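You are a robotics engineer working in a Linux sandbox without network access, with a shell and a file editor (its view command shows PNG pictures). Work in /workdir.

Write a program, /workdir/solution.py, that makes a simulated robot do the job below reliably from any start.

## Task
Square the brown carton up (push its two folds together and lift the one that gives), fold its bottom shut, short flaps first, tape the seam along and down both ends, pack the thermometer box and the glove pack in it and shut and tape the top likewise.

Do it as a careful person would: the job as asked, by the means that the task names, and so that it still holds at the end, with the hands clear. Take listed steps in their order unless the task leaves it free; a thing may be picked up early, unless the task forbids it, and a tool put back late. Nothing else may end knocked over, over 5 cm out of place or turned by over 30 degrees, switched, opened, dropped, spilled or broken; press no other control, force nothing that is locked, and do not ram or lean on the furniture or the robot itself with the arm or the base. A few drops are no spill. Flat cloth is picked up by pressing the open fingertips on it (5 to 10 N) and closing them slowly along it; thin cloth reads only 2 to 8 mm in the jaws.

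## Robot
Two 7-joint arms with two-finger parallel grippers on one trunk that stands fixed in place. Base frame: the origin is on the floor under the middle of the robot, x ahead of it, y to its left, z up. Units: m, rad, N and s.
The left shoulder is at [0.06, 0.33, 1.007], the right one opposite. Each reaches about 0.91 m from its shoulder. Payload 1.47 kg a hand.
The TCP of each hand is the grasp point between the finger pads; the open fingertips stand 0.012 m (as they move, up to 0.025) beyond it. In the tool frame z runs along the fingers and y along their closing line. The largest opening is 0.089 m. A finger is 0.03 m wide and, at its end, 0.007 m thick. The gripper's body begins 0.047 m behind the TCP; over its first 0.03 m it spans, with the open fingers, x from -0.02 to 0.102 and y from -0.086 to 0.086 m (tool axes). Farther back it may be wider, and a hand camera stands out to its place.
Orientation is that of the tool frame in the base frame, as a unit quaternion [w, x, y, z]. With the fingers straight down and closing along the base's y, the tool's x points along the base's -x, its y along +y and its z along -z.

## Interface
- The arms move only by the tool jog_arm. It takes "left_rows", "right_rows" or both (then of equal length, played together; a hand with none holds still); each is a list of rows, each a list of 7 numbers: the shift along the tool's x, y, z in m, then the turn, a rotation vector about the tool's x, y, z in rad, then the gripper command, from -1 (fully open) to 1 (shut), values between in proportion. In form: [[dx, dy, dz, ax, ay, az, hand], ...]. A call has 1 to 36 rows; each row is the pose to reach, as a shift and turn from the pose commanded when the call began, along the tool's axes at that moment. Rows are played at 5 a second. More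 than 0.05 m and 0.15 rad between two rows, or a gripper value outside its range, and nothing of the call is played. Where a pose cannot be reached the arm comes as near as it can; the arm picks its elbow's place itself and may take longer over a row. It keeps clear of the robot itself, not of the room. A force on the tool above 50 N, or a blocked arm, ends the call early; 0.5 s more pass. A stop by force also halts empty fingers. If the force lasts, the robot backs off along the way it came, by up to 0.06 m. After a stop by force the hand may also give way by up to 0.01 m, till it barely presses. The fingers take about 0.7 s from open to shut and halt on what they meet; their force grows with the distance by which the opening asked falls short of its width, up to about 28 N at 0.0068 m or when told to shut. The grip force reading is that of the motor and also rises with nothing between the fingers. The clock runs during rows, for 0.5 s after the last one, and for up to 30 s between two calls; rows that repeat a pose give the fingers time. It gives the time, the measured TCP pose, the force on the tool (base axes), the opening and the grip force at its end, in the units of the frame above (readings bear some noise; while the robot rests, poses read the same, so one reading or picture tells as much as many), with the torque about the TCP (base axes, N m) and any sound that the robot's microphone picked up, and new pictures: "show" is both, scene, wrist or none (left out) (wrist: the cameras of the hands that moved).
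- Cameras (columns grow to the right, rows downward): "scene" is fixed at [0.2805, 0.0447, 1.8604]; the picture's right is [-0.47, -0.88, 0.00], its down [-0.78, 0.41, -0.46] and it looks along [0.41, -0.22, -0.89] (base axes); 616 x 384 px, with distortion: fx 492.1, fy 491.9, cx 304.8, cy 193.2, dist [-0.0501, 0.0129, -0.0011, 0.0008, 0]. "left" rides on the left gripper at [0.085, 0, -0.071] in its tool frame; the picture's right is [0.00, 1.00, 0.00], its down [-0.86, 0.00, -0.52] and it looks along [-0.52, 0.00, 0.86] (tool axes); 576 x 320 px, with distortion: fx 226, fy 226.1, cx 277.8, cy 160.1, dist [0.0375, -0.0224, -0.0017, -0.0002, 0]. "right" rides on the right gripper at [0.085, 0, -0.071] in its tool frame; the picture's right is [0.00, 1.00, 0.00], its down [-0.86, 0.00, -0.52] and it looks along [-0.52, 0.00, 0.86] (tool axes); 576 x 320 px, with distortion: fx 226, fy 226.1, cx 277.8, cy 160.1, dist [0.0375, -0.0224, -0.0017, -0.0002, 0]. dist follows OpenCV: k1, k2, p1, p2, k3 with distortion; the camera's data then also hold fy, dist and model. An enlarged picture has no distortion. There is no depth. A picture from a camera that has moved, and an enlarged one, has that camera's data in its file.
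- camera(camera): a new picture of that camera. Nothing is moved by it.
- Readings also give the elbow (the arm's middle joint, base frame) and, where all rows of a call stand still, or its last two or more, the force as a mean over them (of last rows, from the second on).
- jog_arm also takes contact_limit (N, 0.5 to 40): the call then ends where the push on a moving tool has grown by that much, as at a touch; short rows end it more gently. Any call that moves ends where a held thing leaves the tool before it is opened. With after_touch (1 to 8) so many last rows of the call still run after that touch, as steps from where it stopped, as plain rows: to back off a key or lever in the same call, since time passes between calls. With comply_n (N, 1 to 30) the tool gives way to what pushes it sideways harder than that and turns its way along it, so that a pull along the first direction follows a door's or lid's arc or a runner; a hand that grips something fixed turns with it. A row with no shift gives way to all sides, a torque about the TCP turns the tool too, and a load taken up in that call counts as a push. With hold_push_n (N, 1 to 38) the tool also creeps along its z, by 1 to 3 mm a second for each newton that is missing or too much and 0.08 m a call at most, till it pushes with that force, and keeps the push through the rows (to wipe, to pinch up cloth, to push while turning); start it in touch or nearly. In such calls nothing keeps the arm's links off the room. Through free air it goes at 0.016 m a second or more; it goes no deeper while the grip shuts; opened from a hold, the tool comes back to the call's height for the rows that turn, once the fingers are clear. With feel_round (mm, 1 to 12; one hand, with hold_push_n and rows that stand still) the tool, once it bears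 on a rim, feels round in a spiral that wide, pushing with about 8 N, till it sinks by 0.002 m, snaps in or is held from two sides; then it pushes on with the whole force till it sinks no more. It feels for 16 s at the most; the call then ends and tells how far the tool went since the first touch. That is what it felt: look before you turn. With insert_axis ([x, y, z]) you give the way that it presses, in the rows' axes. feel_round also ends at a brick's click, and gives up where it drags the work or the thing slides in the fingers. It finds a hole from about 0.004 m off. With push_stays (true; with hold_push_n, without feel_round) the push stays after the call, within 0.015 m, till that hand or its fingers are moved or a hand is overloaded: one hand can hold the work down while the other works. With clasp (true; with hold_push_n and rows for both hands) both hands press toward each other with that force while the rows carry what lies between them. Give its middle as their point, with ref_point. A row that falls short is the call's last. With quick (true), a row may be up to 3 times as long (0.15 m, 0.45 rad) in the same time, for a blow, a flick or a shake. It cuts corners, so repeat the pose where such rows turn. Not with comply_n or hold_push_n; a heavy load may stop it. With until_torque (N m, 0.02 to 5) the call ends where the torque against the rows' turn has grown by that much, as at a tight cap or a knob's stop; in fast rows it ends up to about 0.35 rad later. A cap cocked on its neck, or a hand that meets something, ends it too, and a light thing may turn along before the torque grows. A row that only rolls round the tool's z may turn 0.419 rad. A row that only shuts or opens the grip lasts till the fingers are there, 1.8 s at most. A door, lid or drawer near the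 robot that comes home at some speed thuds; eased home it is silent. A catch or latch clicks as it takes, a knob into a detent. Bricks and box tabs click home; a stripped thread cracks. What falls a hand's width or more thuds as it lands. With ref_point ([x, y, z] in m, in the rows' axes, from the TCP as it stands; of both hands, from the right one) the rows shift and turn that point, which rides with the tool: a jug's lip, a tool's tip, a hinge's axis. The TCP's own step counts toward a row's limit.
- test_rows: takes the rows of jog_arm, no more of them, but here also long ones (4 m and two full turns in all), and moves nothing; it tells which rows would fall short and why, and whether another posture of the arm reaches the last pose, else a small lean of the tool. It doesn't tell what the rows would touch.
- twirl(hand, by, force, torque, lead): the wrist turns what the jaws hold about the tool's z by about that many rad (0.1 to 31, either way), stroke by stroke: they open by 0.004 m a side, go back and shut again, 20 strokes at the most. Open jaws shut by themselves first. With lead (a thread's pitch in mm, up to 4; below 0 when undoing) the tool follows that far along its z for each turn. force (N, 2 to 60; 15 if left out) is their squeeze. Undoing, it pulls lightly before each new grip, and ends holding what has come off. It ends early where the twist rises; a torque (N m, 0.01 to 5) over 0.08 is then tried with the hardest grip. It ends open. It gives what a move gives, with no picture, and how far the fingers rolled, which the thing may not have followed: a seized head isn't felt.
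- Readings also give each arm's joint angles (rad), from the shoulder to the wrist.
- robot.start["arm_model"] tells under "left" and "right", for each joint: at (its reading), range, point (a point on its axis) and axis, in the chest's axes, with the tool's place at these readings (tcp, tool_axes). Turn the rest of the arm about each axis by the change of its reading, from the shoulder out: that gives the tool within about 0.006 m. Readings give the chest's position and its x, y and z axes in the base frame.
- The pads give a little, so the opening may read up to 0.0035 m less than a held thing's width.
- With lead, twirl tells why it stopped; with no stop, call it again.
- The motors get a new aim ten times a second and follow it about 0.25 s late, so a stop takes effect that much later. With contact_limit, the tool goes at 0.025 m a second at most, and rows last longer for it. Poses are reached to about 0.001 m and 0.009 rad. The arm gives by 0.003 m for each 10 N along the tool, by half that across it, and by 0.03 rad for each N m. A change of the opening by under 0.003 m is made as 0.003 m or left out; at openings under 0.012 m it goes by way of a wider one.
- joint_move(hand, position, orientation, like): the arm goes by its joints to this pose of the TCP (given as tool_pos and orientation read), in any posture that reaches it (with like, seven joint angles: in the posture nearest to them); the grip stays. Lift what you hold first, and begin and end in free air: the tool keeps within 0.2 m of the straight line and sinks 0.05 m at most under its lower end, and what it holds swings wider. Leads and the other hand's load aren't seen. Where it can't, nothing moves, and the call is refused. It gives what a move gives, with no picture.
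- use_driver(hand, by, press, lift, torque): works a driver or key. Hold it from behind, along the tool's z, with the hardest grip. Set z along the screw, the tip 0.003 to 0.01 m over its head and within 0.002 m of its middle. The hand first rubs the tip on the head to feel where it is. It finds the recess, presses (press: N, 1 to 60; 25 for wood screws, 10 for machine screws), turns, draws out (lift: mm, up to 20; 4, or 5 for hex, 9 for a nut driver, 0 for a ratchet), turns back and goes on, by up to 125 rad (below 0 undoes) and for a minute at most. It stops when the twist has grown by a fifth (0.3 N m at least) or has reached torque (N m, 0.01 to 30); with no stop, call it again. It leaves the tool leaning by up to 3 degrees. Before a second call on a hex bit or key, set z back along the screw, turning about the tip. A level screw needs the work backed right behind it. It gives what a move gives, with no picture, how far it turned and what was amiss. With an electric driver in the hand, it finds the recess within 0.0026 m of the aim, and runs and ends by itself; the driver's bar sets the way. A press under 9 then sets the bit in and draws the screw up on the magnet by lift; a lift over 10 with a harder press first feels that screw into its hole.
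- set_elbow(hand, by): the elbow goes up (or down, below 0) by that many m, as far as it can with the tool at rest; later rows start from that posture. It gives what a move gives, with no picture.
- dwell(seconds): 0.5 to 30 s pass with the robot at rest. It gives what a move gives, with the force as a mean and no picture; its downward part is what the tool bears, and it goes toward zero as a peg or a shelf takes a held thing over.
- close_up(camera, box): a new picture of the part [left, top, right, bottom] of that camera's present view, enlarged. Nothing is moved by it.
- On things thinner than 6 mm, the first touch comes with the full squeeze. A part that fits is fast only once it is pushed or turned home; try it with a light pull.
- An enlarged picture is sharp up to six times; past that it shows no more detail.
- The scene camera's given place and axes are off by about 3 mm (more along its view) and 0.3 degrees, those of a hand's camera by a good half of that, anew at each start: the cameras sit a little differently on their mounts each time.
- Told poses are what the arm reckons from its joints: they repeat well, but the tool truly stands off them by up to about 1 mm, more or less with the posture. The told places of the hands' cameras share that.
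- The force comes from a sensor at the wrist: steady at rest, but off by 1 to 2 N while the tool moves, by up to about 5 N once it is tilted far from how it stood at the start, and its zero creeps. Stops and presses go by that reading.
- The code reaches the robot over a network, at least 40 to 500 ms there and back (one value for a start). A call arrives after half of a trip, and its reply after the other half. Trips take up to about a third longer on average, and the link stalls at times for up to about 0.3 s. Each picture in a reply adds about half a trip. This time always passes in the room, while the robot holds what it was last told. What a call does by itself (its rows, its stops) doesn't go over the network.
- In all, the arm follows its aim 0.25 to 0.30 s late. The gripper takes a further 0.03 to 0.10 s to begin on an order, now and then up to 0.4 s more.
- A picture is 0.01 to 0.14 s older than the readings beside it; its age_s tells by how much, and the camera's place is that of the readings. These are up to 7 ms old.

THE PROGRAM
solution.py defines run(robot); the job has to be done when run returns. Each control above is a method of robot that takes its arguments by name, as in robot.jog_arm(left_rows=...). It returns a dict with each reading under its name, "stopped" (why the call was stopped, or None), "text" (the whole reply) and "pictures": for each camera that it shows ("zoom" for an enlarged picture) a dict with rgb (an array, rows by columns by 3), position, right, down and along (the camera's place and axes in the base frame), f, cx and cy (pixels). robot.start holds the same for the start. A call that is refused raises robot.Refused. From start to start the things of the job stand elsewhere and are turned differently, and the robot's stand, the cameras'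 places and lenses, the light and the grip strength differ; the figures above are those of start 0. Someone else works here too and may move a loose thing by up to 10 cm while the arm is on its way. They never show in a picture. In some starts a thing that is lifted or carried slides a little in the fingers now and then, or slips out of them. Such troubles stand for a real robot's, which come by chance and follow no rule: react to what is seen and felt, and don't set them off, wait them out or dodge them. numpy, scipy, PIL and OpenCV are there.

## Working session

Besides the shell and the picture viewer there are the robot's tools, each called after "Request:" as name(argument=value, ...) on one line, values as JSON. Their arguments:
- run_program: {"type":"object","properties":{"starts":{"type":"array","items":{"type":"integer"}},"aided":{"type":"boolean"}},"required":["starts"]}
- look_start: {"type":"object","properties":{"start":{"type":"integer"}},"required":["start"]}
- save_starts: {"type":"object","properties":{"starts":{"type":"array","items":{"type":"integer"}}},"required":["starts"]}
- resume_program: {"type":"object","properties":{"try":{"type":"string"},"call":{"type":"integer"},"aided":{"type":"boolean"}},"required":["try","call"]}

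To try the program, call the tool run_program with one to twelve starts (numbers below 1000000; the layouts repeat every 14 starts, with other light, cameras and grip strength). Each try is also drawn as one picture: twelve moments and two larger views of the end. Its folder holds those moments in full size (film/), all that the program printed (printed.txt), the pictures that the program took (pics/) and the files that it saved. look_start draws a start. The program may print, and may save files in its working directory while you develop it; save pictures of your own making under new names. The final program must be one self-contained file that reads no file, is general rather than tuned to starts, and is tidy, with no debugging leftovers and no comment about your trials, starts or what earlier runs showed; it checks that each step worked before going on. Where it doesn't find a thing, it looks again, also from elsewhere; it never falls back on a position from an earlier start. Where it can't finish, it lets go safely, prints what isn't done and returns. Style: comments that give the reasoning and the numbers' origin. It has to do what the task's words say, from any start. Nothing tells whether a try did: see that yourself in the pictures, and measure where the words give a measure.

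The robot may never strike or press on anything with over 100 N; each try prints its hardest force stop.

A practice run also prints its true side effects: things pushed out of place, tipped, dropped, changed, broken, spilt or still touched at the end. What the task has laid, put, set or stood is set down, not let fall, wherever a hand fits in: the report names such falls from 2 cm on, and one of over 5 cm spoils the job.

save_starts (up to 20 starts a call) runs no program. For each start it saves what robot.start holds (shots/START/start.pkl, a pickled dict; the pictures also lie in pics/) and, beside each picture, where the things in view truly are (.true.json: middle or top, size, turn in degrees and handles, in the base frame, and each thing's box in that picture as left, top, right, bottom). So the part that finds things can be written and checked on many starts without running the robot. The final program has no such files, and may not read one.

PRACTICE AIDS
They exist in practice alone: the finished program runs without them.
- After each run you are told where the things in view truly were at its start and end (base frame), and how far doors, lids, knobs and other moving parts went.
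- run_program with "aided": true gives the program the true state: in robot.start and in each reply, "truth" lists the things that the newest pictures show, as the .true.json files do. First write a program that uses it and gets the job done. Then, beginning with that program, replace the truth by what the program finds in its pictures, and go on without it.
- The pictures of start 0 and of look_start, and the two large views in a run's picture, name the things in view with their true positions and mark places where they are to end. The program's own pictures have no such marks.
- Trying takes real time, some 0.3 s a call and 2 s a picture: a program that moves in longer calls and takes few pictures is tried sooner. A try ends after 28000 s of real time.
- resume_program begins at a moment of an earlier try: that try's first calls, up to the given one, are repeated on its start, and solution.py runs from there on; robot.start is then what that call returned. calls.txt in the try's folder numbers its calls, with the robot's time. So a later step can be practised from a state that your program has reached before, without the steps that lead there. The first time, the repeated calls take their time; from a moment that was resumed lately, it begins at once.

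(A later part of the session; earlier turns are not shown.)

Request:
resume_program(try="030_start6", call=136, aided=true)

```text
start 6: the program ran to its end; ended at 334 s after 20 calls; force stops 0; side effects: pc carton back bottom is still touched; pc carton front bottom is still touched; pc gun is still touched; picture: runs/032_start6/film.png
truly, at the start (base frame, m): brown carton middle [0.618, -0.161, 0.722], turned -89.0 degrees; thermometer box middle [0.674, 0.044, 0.74], turned -2.0 degrees; brown carton inside top [0.574, -0.162, 0.793], turned -89.0 degrees; glove pack middle [0.681, 0.152, 0.739], turned 1.0 degrees; brown carton back bottom flap middle [0.535, -0.302, 0.731], turned to 0.0 degrees (shut 90.0, open 0.0); brown carton front bottom flap middle [0.532, -0.163, 0.722], turned to 0.0 degrees (shut 90.0, open 0.0); brown carton left bottom flap middle [0.535, -0.127, 0.728], turned to 0.0 degrees (shut 90.0, open 0.0); pleated filter middle [0.65, 0.25, 0.731], turned 180.0 degrees; brown carton back wall middle [0.621, -0.301, 0.731], turned to 178.0 degrees (shut 90.0, open 0.0); brown carton left wall middle [0.617, -0.126, 0.728], turned to 2.0 degrees (shut 90.0, open 0.0); pleated filter middle [0.65, 0.335, 0.731], turned 180.0 degrees; filter cover middle [0.745, 0.243, 0.732], turned 180.0 degrees; brown carton left top flap middle [0.7, -0.124, 0.728], turned to 0.0 degrees (shut 90.0, open 0.0)
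truly, at the end (base frame, m): brown carton middle [0.604, -0.066, 0.841], turned 162.0 degrees; thermometer box middle [0.674, 0.044, 0.74], turned -2.0 degrees; brown carton inside top [0.582, -0.135, 0.886], turned 162.0 degrees; glove pack middle [0.681, 0.152, 0.739], turned 1.0 degrees; brown carton right bottom flap middle [0.518, -0.112, 0.888], turned to 90.0 degrees (shut 90.0, open 0.0); brown carton front bottom flap middle [0.593, -0.1, 0.892], turned to 90.3 degrees (shut 90.0, open 0.0); brown carton back bottom flap middle [0.576, -0.171, 0.892], turned to 90.3 degrees (shut 90.0, open 0.0); red tape gun middle [0.714, -0.175, 0.985], turned -25.0 degrees; brown carton left bottom flap middle [0.652, -0.16, 0.888], turned to 90.0 degrees (shut 90.0, open 0.0); brown carton right wall middle [0.483, -0.102, 0.841], turned to 92.6 degrees (shut 90.0, open 0.0); brown carton back wall middle [0.565, -0.205, 0.841], turned to 87.4 degrees (shut 90.0, open 0.0); brown carton left wall middle [0.686, -0.169, 0.841], turned to 92.6 degrees (shut 90.0, open 0.0); carton leaflet middle [1.048, -0.176, 0.853], turned -94.0 degrees; pleated filter middle [0.65, 0.25, 0.731], turned 180.0 degrees; filter cover middle [0.745, 0.243, 0.732], turned 180.0 degrees
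truly, parts that move: brown carton back bottom flap turns from 90 (shut) to 0 (open) degrees: 0 at the start, 0 to 90.3 on the way, 90.3 at the end; brown carton front bottom flap turns from 90 (shut) to 0 (open) degrees: 0 at the start, 0 to 90.3 on the way, 90.3 at the end; brown carton left bottom flap turns from 90 (shut) to 0 (open) degrees: 0 at the start, 0 to 90 on the way, 90 at the end; brown carton back wall turns from 90 (shut) to 0 (open) degrees: 178 at the start, 87.4 to 178 on the way, 87.4 at the end; brown carton left wall turns from 90 (shut) to 0 (open) degrees: 2 at the start, 2 to 92.6 on the way, 92.6 at the end; brown carton left top flap turns from 90 (shut) to 0 (open) degrees: 0 at the start, 0 to 1.2 on the way, 1.2 at the end; brown carton right bottom flap turns from 90 (shut) to 0 (open) degrees: 89.3 at the start, 89.3 to 90 on the way, 90 at the end; brown carton right wall turns from 90 (shut) to 0 (open) degrees: 92.6 at the start, 92.6 to 92.6 on the way, 92.6 at the end
_z': [0.77, 1.078], 'handles': [[0.76, -0.186, 1.017]]} [ 0.7303 -0.1757  0.7825]
pre [ 1.4 -1.2 13.5] [0. 0. 0.] {'l': 3, 'r': 63} [-138.   -2. -113.] bBf=90 bw=87 fBf=90 lBf=90 lw=93 rBf=90 rw=93 C=[0.619, -0.067, 0.841] yaw=160.0 tilt=90
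(-0.122, -0.05) [ 1.2 -1.2 13.5] [-0.2 -0.6 -0.2] {'l': 3, 'r': 64} [-125.   -1. -114.] bBf=90 bw=87 fBf=90 lBf=90 lw=93 rBf=90 rw=93 C=[0.619, -0.067, 0.841] yaw=160.0 tilt=90
(-0.115, -0.05) [ 1.4 -1.3 13.6] [-2.3 -0.4  0.1] {'l': 3, 'r': 64} [-122.   -1. -114.] bBf=90 bw=87 fBf=90 lBf=90 lw=93 rBf=90 rw=93 C=[0.619, -0.067, 0.841] yaw=160.0 tilt=90
(-0.112, -0.05) [ 1.4 -1.2 13.6] [-3.1 -0.3 -0.3] {'l': 3, 'r': 63} [-120.   -2. -114.] bBf=90 bw=87 fBf=90 lBf=90 lTf=1 lw=93 rBf=90 rw=93 C=[0.619, -0.067, 0.841] yaw=160.0 tilt=90
(-0.112, -0.035) [ 1.4 -1.4 13.7] [-3.2 -0.6 -0.3] {'l': 3, 'r': 63} [-120.   -1.  -99.] bBf=90 bw=87 fBf=90 lBf=90 lTf=1 lw=93 rBf=90 rw=93 C=[0.619, -0.067, 0.841] yaw=160.0 tilt=90
(-0.112, -0.015) [ 1.5 -1.3 13.5] [-2.8 -0.3 -0.1] {'l': 3, 'r': 63} [-120.   -1.  -78.] bBf=90 bw=87 fBf=90 lBf=90 lTf=1 lw=93 rBf=90 rw=93 C=[0.619, -0.067, 0.841] yaw=160.0 tilt=90
(-0.112, 0) [ 1.3 -1.1 13.7] [-2.6 -0.1  0.1] {'l': 3, 'r': 63} [-120.   -2.  -64.] bBf=90 bw=87 fBf=90 lBf=90 lTf=1 lw=93 rBf=90 rw=93 C=[0.619, -0.067, 0.841] yaw=160.0 tilt=90
(-0.11, 0.003) [ 1.7 -1.1 13.7] [-4.5 -0.4 -0.5] {'l': 3, 'r': 64} [-120.   -1.  -61.] bBf=90 bw=87 fBf=90 lBf=90 lTf=1 lw=93 rBf=90 rw=93 C=[0.619, -0.067, 0.841] yaw=160.0 tilt=90
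(-0.105, 0.004) [ 1.8 -1.3 13.8] [-5.8 -0.4 -0.2] {'l': 3, 'r': 63} [-118.   -1.  -60.] bBf=90 bw=87 fBf=90 lBf=90 lTf=1 lw=93 rBf=90 rw=93 C=[0.619, -0.067, 0.841] yaw=160.0 tilt=90
(-0.09, 0.004) [ 3.8 -0.9 14. ] [-8.4 -1.3  0.1] {'l': 3, 'r': 61} [-108.   -1.  -59.] bBf=90 bw=87 fBf=90 lBf=90 lTf=1 lw=93 rBf=90 rw=93 C=[0.618, -0.068, 0.841] yaw=160.0 tilt=90
(-0.07, 0.004) [ 4.3 -0.8 14.1] [-9.4 -0.9  0.2] {'l': 3, 'r': 62} [-90.  -1. -59.] bBf=90 bw=87 fBf=90 lBf=90 lTf=1 lw=93 rBf=90 rw=93 C=[0.618, -0.068, 0.841] yaw=159.0 tilt=90
(-0.05, 0.004) [ 7.8  0.6 14.1] [-12.2  -2.1  -0.5] {'l': 6, 'r': 62} [-73.  -1. -59.] bBf=90 bw=87 fBf=90 lBf=90 lTf=1 lw=93 rBf=90 rw=93 C=[0.604, -0.066, 0.841] yaw=162.0 tilt=90
['brown carton', 'thermometer box', 'inside', 'glove pack', 'right bottom flap', 'front bottom flap', 'back bottom flap', 'red tape gun', 'left bottom flap', 'right wall', 'back wall', 'left wall', 'left top flap', 'carton leaflet', 'pleated filter', 'filter cover']
```

```bash
cd /workdir; ls; ls dev; ls runs | tail -5; head -c 5000 runs/032_start6/printed.txt
```

```text
dev
pics
runs
shots
solution.py
start0
tmp
base.py
c1.py
e1.py
e10.py
e11.py
e12.py
e13.py
e14.py
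e15.py
e16.py
e17.py
e18.py
e2.py
e3.py
e4.py
e5.py
e6.py
e7.py
e8.py
e9.py
gun.py
kin.py
mk.sh
mont.py
off.py
pr.sh
s6.py
tail.py
tr.py
028_start6
029_start6
030_start6
031_start6
032_start6
press [ 3.1 -2.1 13.7] [ 0.  -0.1 -0.1] {'l': 3, 'r': 0} [-390.  382.   -4.] bBf=90 bTf=3 bw=87 fBf=90 lBf=90 rBf=90 rw=93 C=[0.619, -0.066, 0.841] yaw=160.0 tilt=90
[-0.183  0.548 -0.049  1.374  0.864  1.25   1.381] [-0.2262  0.5326 -0.0048  1.2282  0.8041  1.3662  1.5055]
{'name': 'red tape gun', 'centre': [0.776, -0.193, 0.924], 'size': [0.307, 0.125, 0.058], 'yaw': -79.0, 'tilt': 90, 'foot_top_z': [0.77, 1.078], 'handles': [[0.76, -0.186, 1.017]]} [ 0.7303 -0.1757  0.7825]
pre [ 1.4 -1.2 13.5] [0. 0. 0.] {'l': 3, 'r': 63} [-138.   -2. -113.] bBf=90 bw=87 fBf=90 lBf=90 lw=93 rBf=90 rw=93 C=[0.619, -0.067, 0.841] yaw=160.0 tilt=90
(-0.122, -0.05) [ 1.2 -1.2 13.5] [-0.2 -0.6 -0.2] {'l': 3, 'r': 64} [-125.   -1. -114.] bBf=90 bw=87 fBf=90 lBf=90 lw=93 rBf=90 rw=93 C=[0.619, -0.067, 0.841] yaw=160.0 tilt=90
(-0.115, -0.05) [ 1.4 -1.3 13.6] [-2.3 -0.4  0.1] {'l': 3, 'r': 64} [-122.   -1. -114.] bBf=90 bw=87 fBf=90 lBf=90 lw=93 rBf=90 rw=93 C=[0.619, -0.067, 0.841] yaw=160.0 tilt=90
(-0.112, -0.05) [ 1.4 -1.2 13.6] [-3.1 -0.3 -0.3] {'l': 3, 'r': 63} [-120.   -2. -114.] bBf=90 bw=87 fBf=90 lBf=90 lTf=1 lw=93 rBf=90 rw=93 C=[0.619, -0.067, 0.841] yaw=160.0 tilt=90
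(-0.112, -0.035) [ 1.4 -1.4 13.7] [-3.2 -0.6 -0.3] {'l': 3, 'r': 63} [-120.   -1.  -99.] bBf=90 bw=87 fBf=90 lBf=90 lTf=1 lw=93 rBf=90 rw=93 C=[0.619, -0.067, 0.841] yaw=160.0 tilt=90
(-0.112, -0.015) [ 1.5 -1.3 13.5] [-2.8 -0.3 -0.1] {'l': 3, 'r': 63} [-120.   -1.  -78.] bBf=90 bw=87 fBf=90 lBf=90 lTf=1 lw=93 rBf=90 rw=93 C=[0.619, -0.067, 0.841] yaw=160.0 tilt=90
(-0.112, 0) [ 1.3 -1.1 13.7] [-2.6 -0.1  0.1] {'l': 3, 'r': 63} [-120.   -2.  -64.] bBf=90 bw=87 fBf=90 lBf=90 lTf=1 lw=93 rBf=90 rw=93 C=[0.619, -0.067, 0.841] yaw=160.0 tilt=90
(-0.11, 0.003) [ 1.7 -1.1 13.7] [-4.5 -0.4 -0.5] {'l': 3, 'r': 64} [-120.   -1.  -61.] bBf=90 bw=87 fBf=90 lBf=90 lTf=1 lw=93 rBf=90 rw=93 C=[0.619, -0.067, 0.841] yaw=160.0 tilt=90
(-0.105, 0.004) [ 1.8 -1.3 13.8] [-5.8 -0.4 -0.2] {'l': 3, 'r': 63} [-118.   -1.  -60.] bBf=90 bw=87 fBf=90 lBf=90 lTf=1 lw=93 rBf=90 rw=93 C=[0.619, -0.067, 0.841] yaw=160.0 tilt=90
(-0.09, 0.004) [ 3.8 -0.9 14. ] [-8.4 -1.3  0.1] {'l': 3, 'r': 61} [-108.   -1.  -59.] bBf=90 bw=87 fBf=90 lBf=90 lTf=1 lw=93 rBf=90 rw=93 C=[0.618, -0.068, 0.841] yaw=160.0 tilt=90
(-0.07, 0.004) [ 4.3 -0.8 14.1] [-9.4 -0.9  0.2] {'l': 3, 'r': 62} [-90.  -1. -59.] bBf=90 bw=87 fBf=90 lBf=90 lTf=1 lw=93 rBf=90 rw=93 C=[0.618, -0.068, 0.841] yaw=159.0 tilt=90
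(-0.05, 0.004) [ 7.8  0.6 14.1] [-12.2  -2.1  -0.5] {'l': 6, 'r': 62} [-73.  -1. -59.] bBf=90 bw=87 fBf=90 lBf=90 lTf=1 lw=93 rBf=90 rw=93 C=[0.604, -0.066, 0.841] yaw=162.0 tilt=90
['brown carton', 'thermometer box', 'inside', 'glove pack', 'right bottom flap', 'front bottom flap', 'back bottom flap', 'red tape gun', 'left bottom flap', 'right wall', 'back wall', 'left wall', 'left top flap', 'carton leaflet', 'pleated filter', 'filter cover']
```

```bash
cd /workdir/dev; cat base.py kin.py
```

```text
import numpy as np, cv2
from scipy.spatial.transform import Rotation as Rot
np.set_printoptions(precision=4, suppress=True, linewidth=160)
X, Y, Z = np.eye(3)
def unit(v):
    v = np.asarray(v, float); return v / np.linalg.norm(v)
def rot(axis, deg):
    return Rot.from_rotvec(unit(axis) * np.radians(deg)).as_matrix()
def frame(z, x=None, y=None):
    z = unit(z)
    if x is not None:
        x = unit(np.asarray(x, float) - z * (z @ np.asarray(x, float))); y = np.cross(z, x)
    else:
        y = unit(np.asarray(y, float) - z * (z @ np.asarray(y, float))); x = np.cross(y, z)
    return np.column_stack([x, y, z])
def q2m(q): return Rot.from_quat([q[1], q[2], q[3], q[0]]).as_matrix()
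def m2q(R):
    q = Rot.from_matrix(R).as_quat(); return [q[3], q[0], q[1], q[2]]
def logm(R): return Rot.from_matrix(R).as_rotvec()
def expm(v): return Rot.from_rotvec(v).as_matrix()
DOWN = frame(-Z, x=-X)
def grip_for(width): return float(np.clip(1 - 2 * width / 0.0887, -1, 1))
class Bot:
    def __init__(s, robot):
        s.r = robot; s.last = robot.start
        s.cmd = {h: s.pose(h) for h in ('left', 'right')}
        s.grip = {h: (1.0 if s.last[h + '_grasp_force'] > 5 else grip_for(s.last[h + '_grip_width'])) for h in ('left', 'right')}
    def pose(s, h): return np.array(s.last[h + '_tool_pos']), q2m(s.last[h + '_orientation'])
    def force(s, h): return np.array(s.last[h + '_wrist_force'])
    def torque(s, h): return np.array(s.last[h + '_torque'])
    def width(s, h): return s.last[h + '_grip_width']
    def joints(s, h): return np.array(s.last[h + '_joint angles'])
    def take(s, r):
        s.last = {**s.last, **r}; return r
    def play(s, paths, **kw):
        """paths: hand -> list of (p, R, grip), one per row."""
        n = max(len(v) for v in paths.values())
        paths = {h: list(v) + [v[-1]] * (n - len(v)) for h, v in paths.items()}
        for i in range(0, n, 36):
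            args = {}
            for h, v in paths.items():
                p0, R0 = s.cmd[h]
                args[h + '_rows'] = [[*map(float, R0.T @ (p - p0)), *map(float, logm(R0.T @ R)), float(g)] for p, R, g in v[i:i + 36]]
            r = s.take(s.r.jog_arm(**args, **kw))
            for h, v in paths.items():
                p, R, g = v[i:i + 36][-1]
                s.grip[h] = g
                s.cmd[h] = s.pose(h) if r['stopped'] else (p, R)
            if r['stopped']:
                print('STOP', r['stopped'][:70]); return r
        return r
    def move(s, left=None, right=None, step=0.04, turn=0.12, hold=0, **kw):
        """each hand: (p,R,g) or list of these; None entries keep the value."""
        goals = {h: (v if isinstance(v, list) else [v]) for h, v in (('left', left), ('right', right)) if v is not None}
        m = max(len(v) for v in goals.values())
        cur = {h: (*s.cmd[h], s.grip[h]) for h in goals}; paths = {h: [] for h in goals}
        for k in range(m):
            nxt = {}
            for h, v in goals.items():
                w = tuple(v[min(k, len(v) - 1)]) + (None,) * 3
                nxt[h] = tuple(c if x is None else (np.asarray(x, float) if j < 2 else x) for j, (x, c) in enumerate(zip(w[:3], cur[h])))
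            n = max(1, *[int(np.ceil(max(np.linalg.norm(nxt[h][0] - cur[h][0]) / step, np.linalg.norm(logm(cur[h][1].T @ nxt[h][1])) / turn) - 1e-6)) for h in goals])
            for h in goals:
                (p0, R0, g0), (p1, R1, g1) = cur[h], nxt[h]; w = logm(R0.T @ R1)
                paths[h] += [(p0 + (p1 - p0) * i / n, R0 @ expm(w * i / n), g1) for i in range(1, n + 1)]
            cur = nxt
        for h in goals: paths[h] += [paths[h][-1]] * hold
        return s.play(paths, **kw)
    def jmove(s, h, p, R, like=None):
        kw = {} if like is None else {'like': [float(x) for x in like]}
        r = s.take(s.r.joint_move(hand=h, position=[float(x) for x in p], orientation=[float(x) for x in m2q(R)], **kw))
        s.cmd[h] = s.pose(h) if r['stopped'] else (np.array(p, float), R)
        if r['stopped']: print('STOP', r['stopped'][:70])
        return r
    def pic(s, cam):
        r = s.r.camera(camera=cam); s.truth = r.get('truth'); return r['pictures'][cam]
    def zoom(s, cam, box): return s.r.close_up(camera=cam, box=[int(x) for x in box])['pictures']['zoom']
    def say(s, tag=''):
        out = f"{tag} t={s.last['time_s']:.0f}"
        for h in ('left', 'right'):
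            p, R = s.pose(h)
            out += f" | {h[0]} p={p} e={np.round(1000*(p - s.cmd[h][0]),1)} a={np.degrees(np.linalg.norm(logm(R.T@s.cmd[h][1]))):.1f} F={np.round(s.force(h),1)} w={s.width(h):.4f}"
        print(out)
def project(pic, P):
    d = np.atleast_2d(P) - pic['position']; z = d @ pic['along']
    x, y = d @ pic['right'] / z, d @ pic['down'] / z
    k1, k2, p1, p2, k3 = pic.get('dist', np.zeros(5)); r2 = x * x + y * y
    k = 1 + k1 * r2 + k2 * r2 ** 2 + k3 * r2 ** 3
    xd = x * k + 2 * p1 * x * y + p2 * (r2 + 2 * x * x); yd = y * k + p1 * (r2 + 2 * y * y) + 2 * p2 * x * y
    return np.column_stack([pic['f'] * xd + pic['cx'], pic.get('fy', pic['f']) * yd + pic['cy']])
def zoom_at(b, cam, pic, P, half):
    c = project(pic, P)[0]; d = (np.asarray(P) - pic['position']) @ pic['along']; r = half * pic['f'] / d
    H, W = pic['rgb'].shape[:2]
    return b.zoom(cam, [max(0, c[0] - r * W / H), max(0, c[1] - r), min(W, c[0] + r * W / H), min(H, c[1] + r)])
CAM_P = np.array([0.085, 0, -0.071]); CAM_A = unit([-0.517, 0, 0.856]); CAM_D = unit([-0.856, 0, -0.517])
def look_pose(target, along, dist, up):
    """tool pose whose camera looks along `along` at target, picture's up toward `up`"""
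    a = unit(along); d = unit(-np.asarray(up, float) + a * (a @ np.asarray(up, float))); r = np.cross(d, a)
    R = np.column_stack([r, d, a]) @ np.column_stack([Y, CAM_D, CAM_A]).T
    return np.asarray(target) - a * dist - R @ CAM_P, R
def about(pose, c, axis, deg):
    Q=rot(axis,deg); return c+Q@(pose[0]-c), Q@pose[1]
def lean(out, deg, cam):
    """tool pointing down, its wrist leaning by deg toward `out`, camera toward `cam`"""
    a=np.radians(deg); return frame(-Z*np.cos(a)-unit(out)*np.sin(a), x=cam)
class Arm:
    def __init__(s, start, h):
        m = start['arm_model'][h]
        s.c = np.array(start['chest position']); s.C = np.array(start['chest axes']).T
        s.at = np.array(m['at']); s.lim = np.array(m['range']); s.pt = np.array(m['point']); s.ax = np.array([unit(a) for a in m['axis']])
        s.tcp = np.array(m['tcp']); u, _, vt = np.linalg.svd(np.array(m['tool_axes']).T); s.R0 = u @ vt
        s.K = np.array([[[0, -a[2], a[1]], [a[2], 0, -a[0]], [-a[1], a[0], 0]] for a in s.ax]); s.K2 = s.K @ s.K
    def fk(s, q):
        d = np.asarray(q) - s.at
        Rs = np.eye(3) + np.sin(d)[:, None, None] * s.K + (1 - np.cos(d))[:, None, None] * s.K2
        R, t = s.C, s.c; pts = np.empty((7, 3)); axs = np.empty((7, 3))
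        for i in range(7):
            pts[i] = R @ s.pt[i] + t; axs[i] = R @ s.ax[i]
            R = R @ Rs[i]; t = pts[i] - R @ s.pt[i]
        return R @ s.tcp + t, R @ s.R0, pts, axs
    def ik(s, p, R, q0, it=60, margin=0.03, null=None):
        q = np.array(q0, float); lo, hi = s.lim[:, 0] + margin, s.lim[:, 1] - margin
        for k in range(it):
            pc, Rc, pts, axs = s.fk(q)
            e = np.r_[p - pc, 0.25 * cv2.Rodrigues(R @ Rc.T)[0].ravel()]
            if e @ e < 1e-8: return q, True
            J = np.vstack([np.cross(axs, pc - pts).T, 0.25 * axs.T])
            for _ in range(2):
                dq = J.T @ np.linalg.solve(J @ J.T + 1e-4 * np.eye(6), e)
                stuck = ((q <= lo) & (dq < 0)) | ((q >= hi) & (dq > 0))
                if not stuck.any(): break
                J[:, stuck] = 0
            q = np.clip(q + dq * min(1, 0.4 / (np.abs(dq).max() + 1e-9)), lo, hi)
        return q, False
NATURAL = np.array([0, 0.3, 0, 1.3, 0, 1.0, 0])
def best_q(arm, p, R, n=40, seed=0, near=None):
    rng = np.random.default_rng(seed); best = None
    for k in range(n):
        q0 = NATURAL + rng.normal(0, 1, 7) * [.5, .3, .5, .4, 1.0, .6, 1.5]
        q, ok = arm.ik(np.array(p, float), R, np.clip(q0, arm.lim[:, 0], arm.lim[:, 1]), margin=0.1)
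        if ok:
            c = np.sum(((q - (NATURAL if near is None else near)) * [1, 1, 1, .5, .7, .5, .4]) ** 2)
            if best is None or c < best[0]: best = (c, q)
    return None if best is None else best[1]
def goq(b, arm, h, q1, depth=0):
    p, R, _, _ = arm.fk(q1)
    try:
        return b.jmove(h, p, R, q1)
    except b.r.Refused as e:
        print('refused', h, p, e)
        if depth >= 2: raise
        goq(b, arm, h, (b.joints(h) + q1) / 2, depth + 1)
        return goq(b, arm, h, q1, depth + 1)
def swing(b, arm, h, p1, R1, q1, n=12):
    """straight line for the TCP, turning as the joints would: passes the wrist's singular line on the right side"""
    q0 = b.joints(h); p0 = b.cmd[h][0]
    way = [(p0 + (p1 - p0) * k / n, arm.fk(q0 + (q1 - q0) * k / n)[1]) for k in range(1, n)] + [(p1, R1)]
    return b.move(**{h: way})
def follow(arm, q, poses, margin=0.08):
    """joint path through poses from q, or None"""
    out = []; p0, R0 = arm.fk(q)[:2]
    for w in poses:
        p, R = w[0], w[1]; v = logm(R0.T @ R)
        n = int(max(np.linalg.norm(p - p0) / 0.05, np.linalg.norm(v) / 0.2)) + 1
        for k in range(1, n + 1):
            q1, ok = arm.ik(p0 + (p - p0) * k / n, R0 @ expm(v * k / n), q, it=25, margin=margin)
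            if not ok or np.abs(q1 - q).max() > 0.8: return None
            q = q1
        out.append(q); p0, R0 = p, R
    return np.array(out)
def posture(arm, poses, n=24, seed=0):
    """start posture for poses[0] from which all the poses can be followed, as natural as may be"""
    rng = np.random.default_rng(seed); best = None
    for k in range(n):
        q0 = NATURAL + rng.normal(0, 1, 7) * [.5, .3, .5, .4, 1.2, .6, 1.5]
        q, ok = arm.ik(np.array(poses[0][0], float), poses[0][1], np.clip(q0, arm.lim[:, 0], arm.lim[:, 1]), margin=0.1)
        Q = follow(arm, q, poses) if ok else None
        if Q is not None:
            c = np.mean(np.sum(((Q - NATURAL) * [1, 1, 1, .5, .5, .5, .4]) ** 2, axis=1))
            if best is None or c < best[0]: best = (c, Q)
    return None if best is None else best[1]
```

```bash
cd /workdir/dev; cat tr.py gun.py c1.py e17.py e18.py tail.py mk.sh mont.py
```

```text
def truth(r):
    return {t['name'].replace('brown carton ', ''): t for t in (r.get('truth') or [])}
def angles(r):
    T = truth(r); out = ''
    for n, t in sorted(T.items()):
        if 'now' in t and (abs(t['now'])>0.9 or 'wall' in n): out += ''.join(w[0] if w not in('bottom','top') else w[0].upper() for w in n.split()) + '=%.0f ' % t['now']
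    if 'brown carton' in T: t = T['brown carton']; out += f"C={t['centre']} yaw={t['yaw']} tilt={t['tilt']}"
    return out
def sf(b, tag=''):
    print(tag, 'FL', np.round(b.force('left'),1), 'FR', np.round(b.force('right'),1), angles(b.last))
def cpose(b, fresh=True):
    """true carton frame from the truth: F (front wall centre), axes u v w, wall angle"""
    if fresh: b.take(b.r.camera(camera='scene'))
    T = truth(b.last); c = T['brown carton']; F = np.array(c['centre']); I = np.array(T['brown carton inside']['top'])
    V = [-np.array(T[n]['axis']) for n in ('left wall','right wall','back wall') if n in T]
    return F, T
BETA = np.radians(45)
G_TCP = np.array([0.035, 0, -0.004])
G_R = frame([np.sin(BETA), 0, -np.cos(BETA)], x=X)   # tool axes in gun frame
ROLLER = np.array([0.2352, -0.0326, 0.0])
def gun_R(s, theta):
    th = np.radians(theta); a = -(s*np.cos(th) + Z*np.sin(th)); c = -np.cross(s, Z)
    return np.column_stack([a, np.cross(c, a), c])
def gun_pose(p, s, theta):
    Rg = gun_R(s, theta)
    return np.asarray(p) + Rg @ (G_TCP - ROLLER), Rg @ G_R
def roller_of(b):
    p, R = b.pose('right'); return p + R @ G_R.T @ (ROLLER - G_TCP)
def find(b, name):
    return truth(b.last).get(name)
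def cframe(b, dyaw=0):
    b.take(b.r.camera(camera='scene')); T=truth(b.last)
    s=rot(Z,T['brown carton']['yaw']+dyaw)@X; n=np.cross(s,-Z)
    C=(np.array(T['brown carton']['centre'])+T['back wall']['centre'])/2 if 'back wall' in T else np.array(T['brown carton']['centre'])+0.072*n
    C[2]=0.8415
    return C,s,n
def start_at(b,A,h,poses):
    Q=posture(A[h],poses)
    if Q is None: raise RuntimeError('no posture '+h)
    goq(b,A[h],h,Q[0])
def err(b): return {h[0]:round(1000*np.linalg.norm(b.pose(h)[0]-b.cmd[h][0])) for h in ('left','right')}
def main(robot):
    b = Bot(robot); A = {h:Arm(START6, h) for h in ('left','right')}
    C,s,n=cframe(b,-1); f0={'left':b.force('left'),'right':b.force('right')-2*Z}
    def rep(tag): print(tag,*[np.round([(b.force(h)-f0[h])@k for k in (s,n,Z)],1) for h in ('left','right')],err(b),angles(b.last))
    b.move(right=(b.cmd['right'][0]+0.1*Z,),step=0.03,hold=1); rep('up')
    RR=lean(n-0.7*s,25,n)
    RR=frame(RR[:,2],y=np.cross(-Z,n))
    PR=lambda x,z: (C+(0.072-x)*n-0.03*s+(0.052+z)*Z-RR@np.array([0,0,0.025]),RR,1)
    b.move(right=[PR(-0.04,0.11),PR(-0.03,0.055)])
    for w in (((-0.005,0.052),(0.01,0.044)),((0.02,0.034),(0.03,0.022)),((0.036,0.012),),((0.038,0.006),)):
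        b.move(right=[PR(*k) for k in w],step=0.01,hold=2); rep(w[-1])
    b.move(left=(None,None,grip_for(0.02)),hold=2); rep('open')
    b.move(left=(b.cmd['left'][0]-0.08*b.cmd['left'][1][:,2],),step=0.02,hold=1); rep('out')
    RL=lean(s,30,-s); g=grip_for(0.06)
    PL=lambda z: (C+0.06*s+(0.054+z)*Z-RL@np.array([-0.016,0,0.02]),RL,g)
    b.move(left=(b.cmd['left'][0]+0.1*Z,)); start_at(b,A,'left',[PL(0.1),PL(0)])
    b.move(left=(PL(0.07)[0]-0.015*n,RL,g)); f0['left']=b.force('left')
    b.move(left=[(PL(0.03)[0]-0.008*n,),PL(0.01)],step=0.01,hold=2); rep('down')
    b.move(left=PL(-0.002),step=0.004,hold=2); rep('down')
    b.move(right=PR(0,0.1),hold=1); rep('right off')
    b.pic('left'); b.pic('scene')
    Rg=rot(Z,21); H=np.array([0.717,-0.617,0.749])-0.095*Rg[:,0]
    p,R=H+Rg@G_TCP,Rg@G_R
    b.move(right=(b.cmd['right'][0]-0.15*Y,)); start_at(b,A,'right',[(p+0.2*Z,R),(p,R)])
    b.take(robot.camera(camera='right')); t=find(b,'red tape gun'); print(t)
    H = np.array(t['handles'][0]); Rg = rot(Z, t['yaw']); p, R = H + Rg@G_TCP, Rg@G_R
    b.move(right=[(p+0.06*Z,R,grip_for(0.05)),(p,)]); b.move(right=(p,R,1), hold=4)
    b.move(right=(p+0.25*Z,), step=0.02, hold=1); b.take(robot.camera(camera='right')); print(b.width('right'),find(b,'red tape gun'))
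def main(robot):
    b = Bot(robot); A = {h:Arm(START6, h) for h in ('left','right')}
    C,s,n=cframe(b,1); top=0.896; C[2]=0
    f0={'left':np.array([0.3,0,0]),'right':b.force('right')}
    def rep(tag):
        r=roller_of(b)-C-top*Z
        print(tag,*[np.round([(b.force(h)-f0[h])@k for k in (s,n,Z)],1) for h in ('left','right')],err(b),np.round([1000*r@k for k in (s,n,Z)]),angles(b.last).replace('lBf=89','').replace('rBf=89',''))
    pl=b.cmd['left'][0]; dn=((C-pl)@n)*n
    b.move(left=(pl+dn-0.008*Z,None,grip_for(0.035)),step=0.003,hold=3); rep('press')
    P=lambda x,z,th: gun_pose(C+x*s+(top+z)*Z,s,th)
    first=[(P(-.14,-.03,90)[0]+0.14*n,P(0,0,90)[1]),P(-.14,-.05,90),P(-.122,0,90),P(-.11,.012,90),P(0,.012,70)]
    b.move(right=(b.cmd['right'][0]+0.1*Z,))
    Q=posture(A['right'],first); swing(b,A['right'],'right',*first[0],Q[0]); print(b.joints('right'),Q[0])
    b.move(right=P(-.135,-.05,90),hold=2); b.take(robot.camera(camera='right')); print(find(b,'red tape gun'),roller_of(b)); f0['right']=b.force('right'); rep('pre')
    for x,z in ((-.122,-.05),(-.115,-.05),(-.112,-.05),(-.112,-.035),(-.112,-.015),(-.112,0),(-.11,.003),(-.105,.004),(-.09,.004),(-.07,.004),(-.05,.004)):
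        b.move(right=P(x,z,90),step=0.005,hold=2); rep((x,z))
    b.pic('left'); pic=b.pic('scene'); zoom_at(b,'scene',pic,C+top*Z-0.08*s,0.08); print([k for k in truth(b.last)])
def run(robot):
    import traceback
    try:
        main(robot)
    except Exception as e:
        print('EXC', repr(e), [(f.name, f.lineno) for f in traceback.extract_tb(e.__traceback__)][-5:])
#!/bin/bash
# usage: mk.sh part1 part2 ... -> /workdir/solution.py
cd /workdir/dev; cat "$@" > /workdir/solution.py; python3 -c "import ast;ast.parse(open('/workdir/solution.py').read())"
import sys, glob, cv2, numpy as np, os
# mont.py run pattern cols [scale] [from to]
run = sorted(glob.glob('/workdir/runs/*'), key=os.path.getmtime)[-1] if sys.argv[1]=='last' else glob.glob(f'/workdir/runs/{sys.argv[1]}*')[0]
f = sorted(glob.glob(run + '/' + sys.argv[2]))
cols = int(sys.argv[3]); sc = float(sys.argv[4]) if len(sys.argv) > 4 else 1
if len(sys.argv) > 5: f = eval('f[' + sys.argv[5] + ']') if ':' in sys.argv[5] else [f[int(i)] for i in sys.argv[5].split(',')]
ims = []
for x in f:
    im = cv2.imread(x); im = cv2.resize(im, None, fx=sc, fy=sc, interpolation=cv2.INTER_AREA if sc < 1 else cv2.INTER_CUBIC)
    cv2.putText(im, os.path.basename(x)[:-4], (4, 14), 0, 0.5, (0, 255, 255), 1); ims.append(im)
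H = max(i.shape[0] for i in ims); W = max(i.shape[1] for i in ims)
out = np.zeros((H * -(-len(ims) // cols), W * cols, 3), np.uint8)
for k, im in enumerate(ims): out[k // cols * H:k // cols * H + im.shape[0], k % cols * W:k % cols * W + im.shape[1]] = im
cv2.imwrite('/workdir/tmp/a.png', out); print(run, len(ims), out.shape)
```

```bash
cd /workdir; ls runs/032_start6 runs/032_start6/pics runs/032_start6/film; tail -25 runs/032_start6/calls.txt | cut -c1-220; python3 dev/mont.py 032 'pics/*.png' 2 1 -4:
```

```text
runs/032_start6:
calls.txt
film
film.png
pics
printed.txt
solution.py

runs/032_start6/film:
00_299s.png
01_299s.png
02_300s.png
03_300s.png
04_300s.png
05_317s.png
06_317s.png
07_333s.png
08_333s.png
09_333s.png
10_334s.png
11_334s.png

runs/032_start6/pics:
180_right.json
180_right.png
181_scene.json
181_scene.png
186_right.json
186_right.png
199_left.json
199_left.png
200_scene.json
200_scene.png
201_zoom.json
201_zoom.png
132 291.1 s camera
133 293.5 s jog_arm
134 295.8 s jog_arm
135 299.4 s jog_arm
136 299.7 s camera
137 300.1 s camera
138 302.5 s jog_arm
139 304.0 s jog_arm
140 309.9 s jog_arm
141 312.0 s jog_arm
142 312.3 s camera
143 314.2 s jog_arm
144 315.9 s jog_arm
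145 317.4 s jog_arm
146 319.2 s jog_arm
147 321.4 s jog_arm
148 323.2 s jog_arm
149 324.7 s jog_arm
150 326.4 s jog_arm
151 328.2 s jog_arm
152 330.3 s jog_arm
153 332.4 s jog_arm
154 332.7 s camera
155 333.1 s camera
156 333.5 s close_up
/workdir/runs/032_start6 4 (770, 1232, 3)
```

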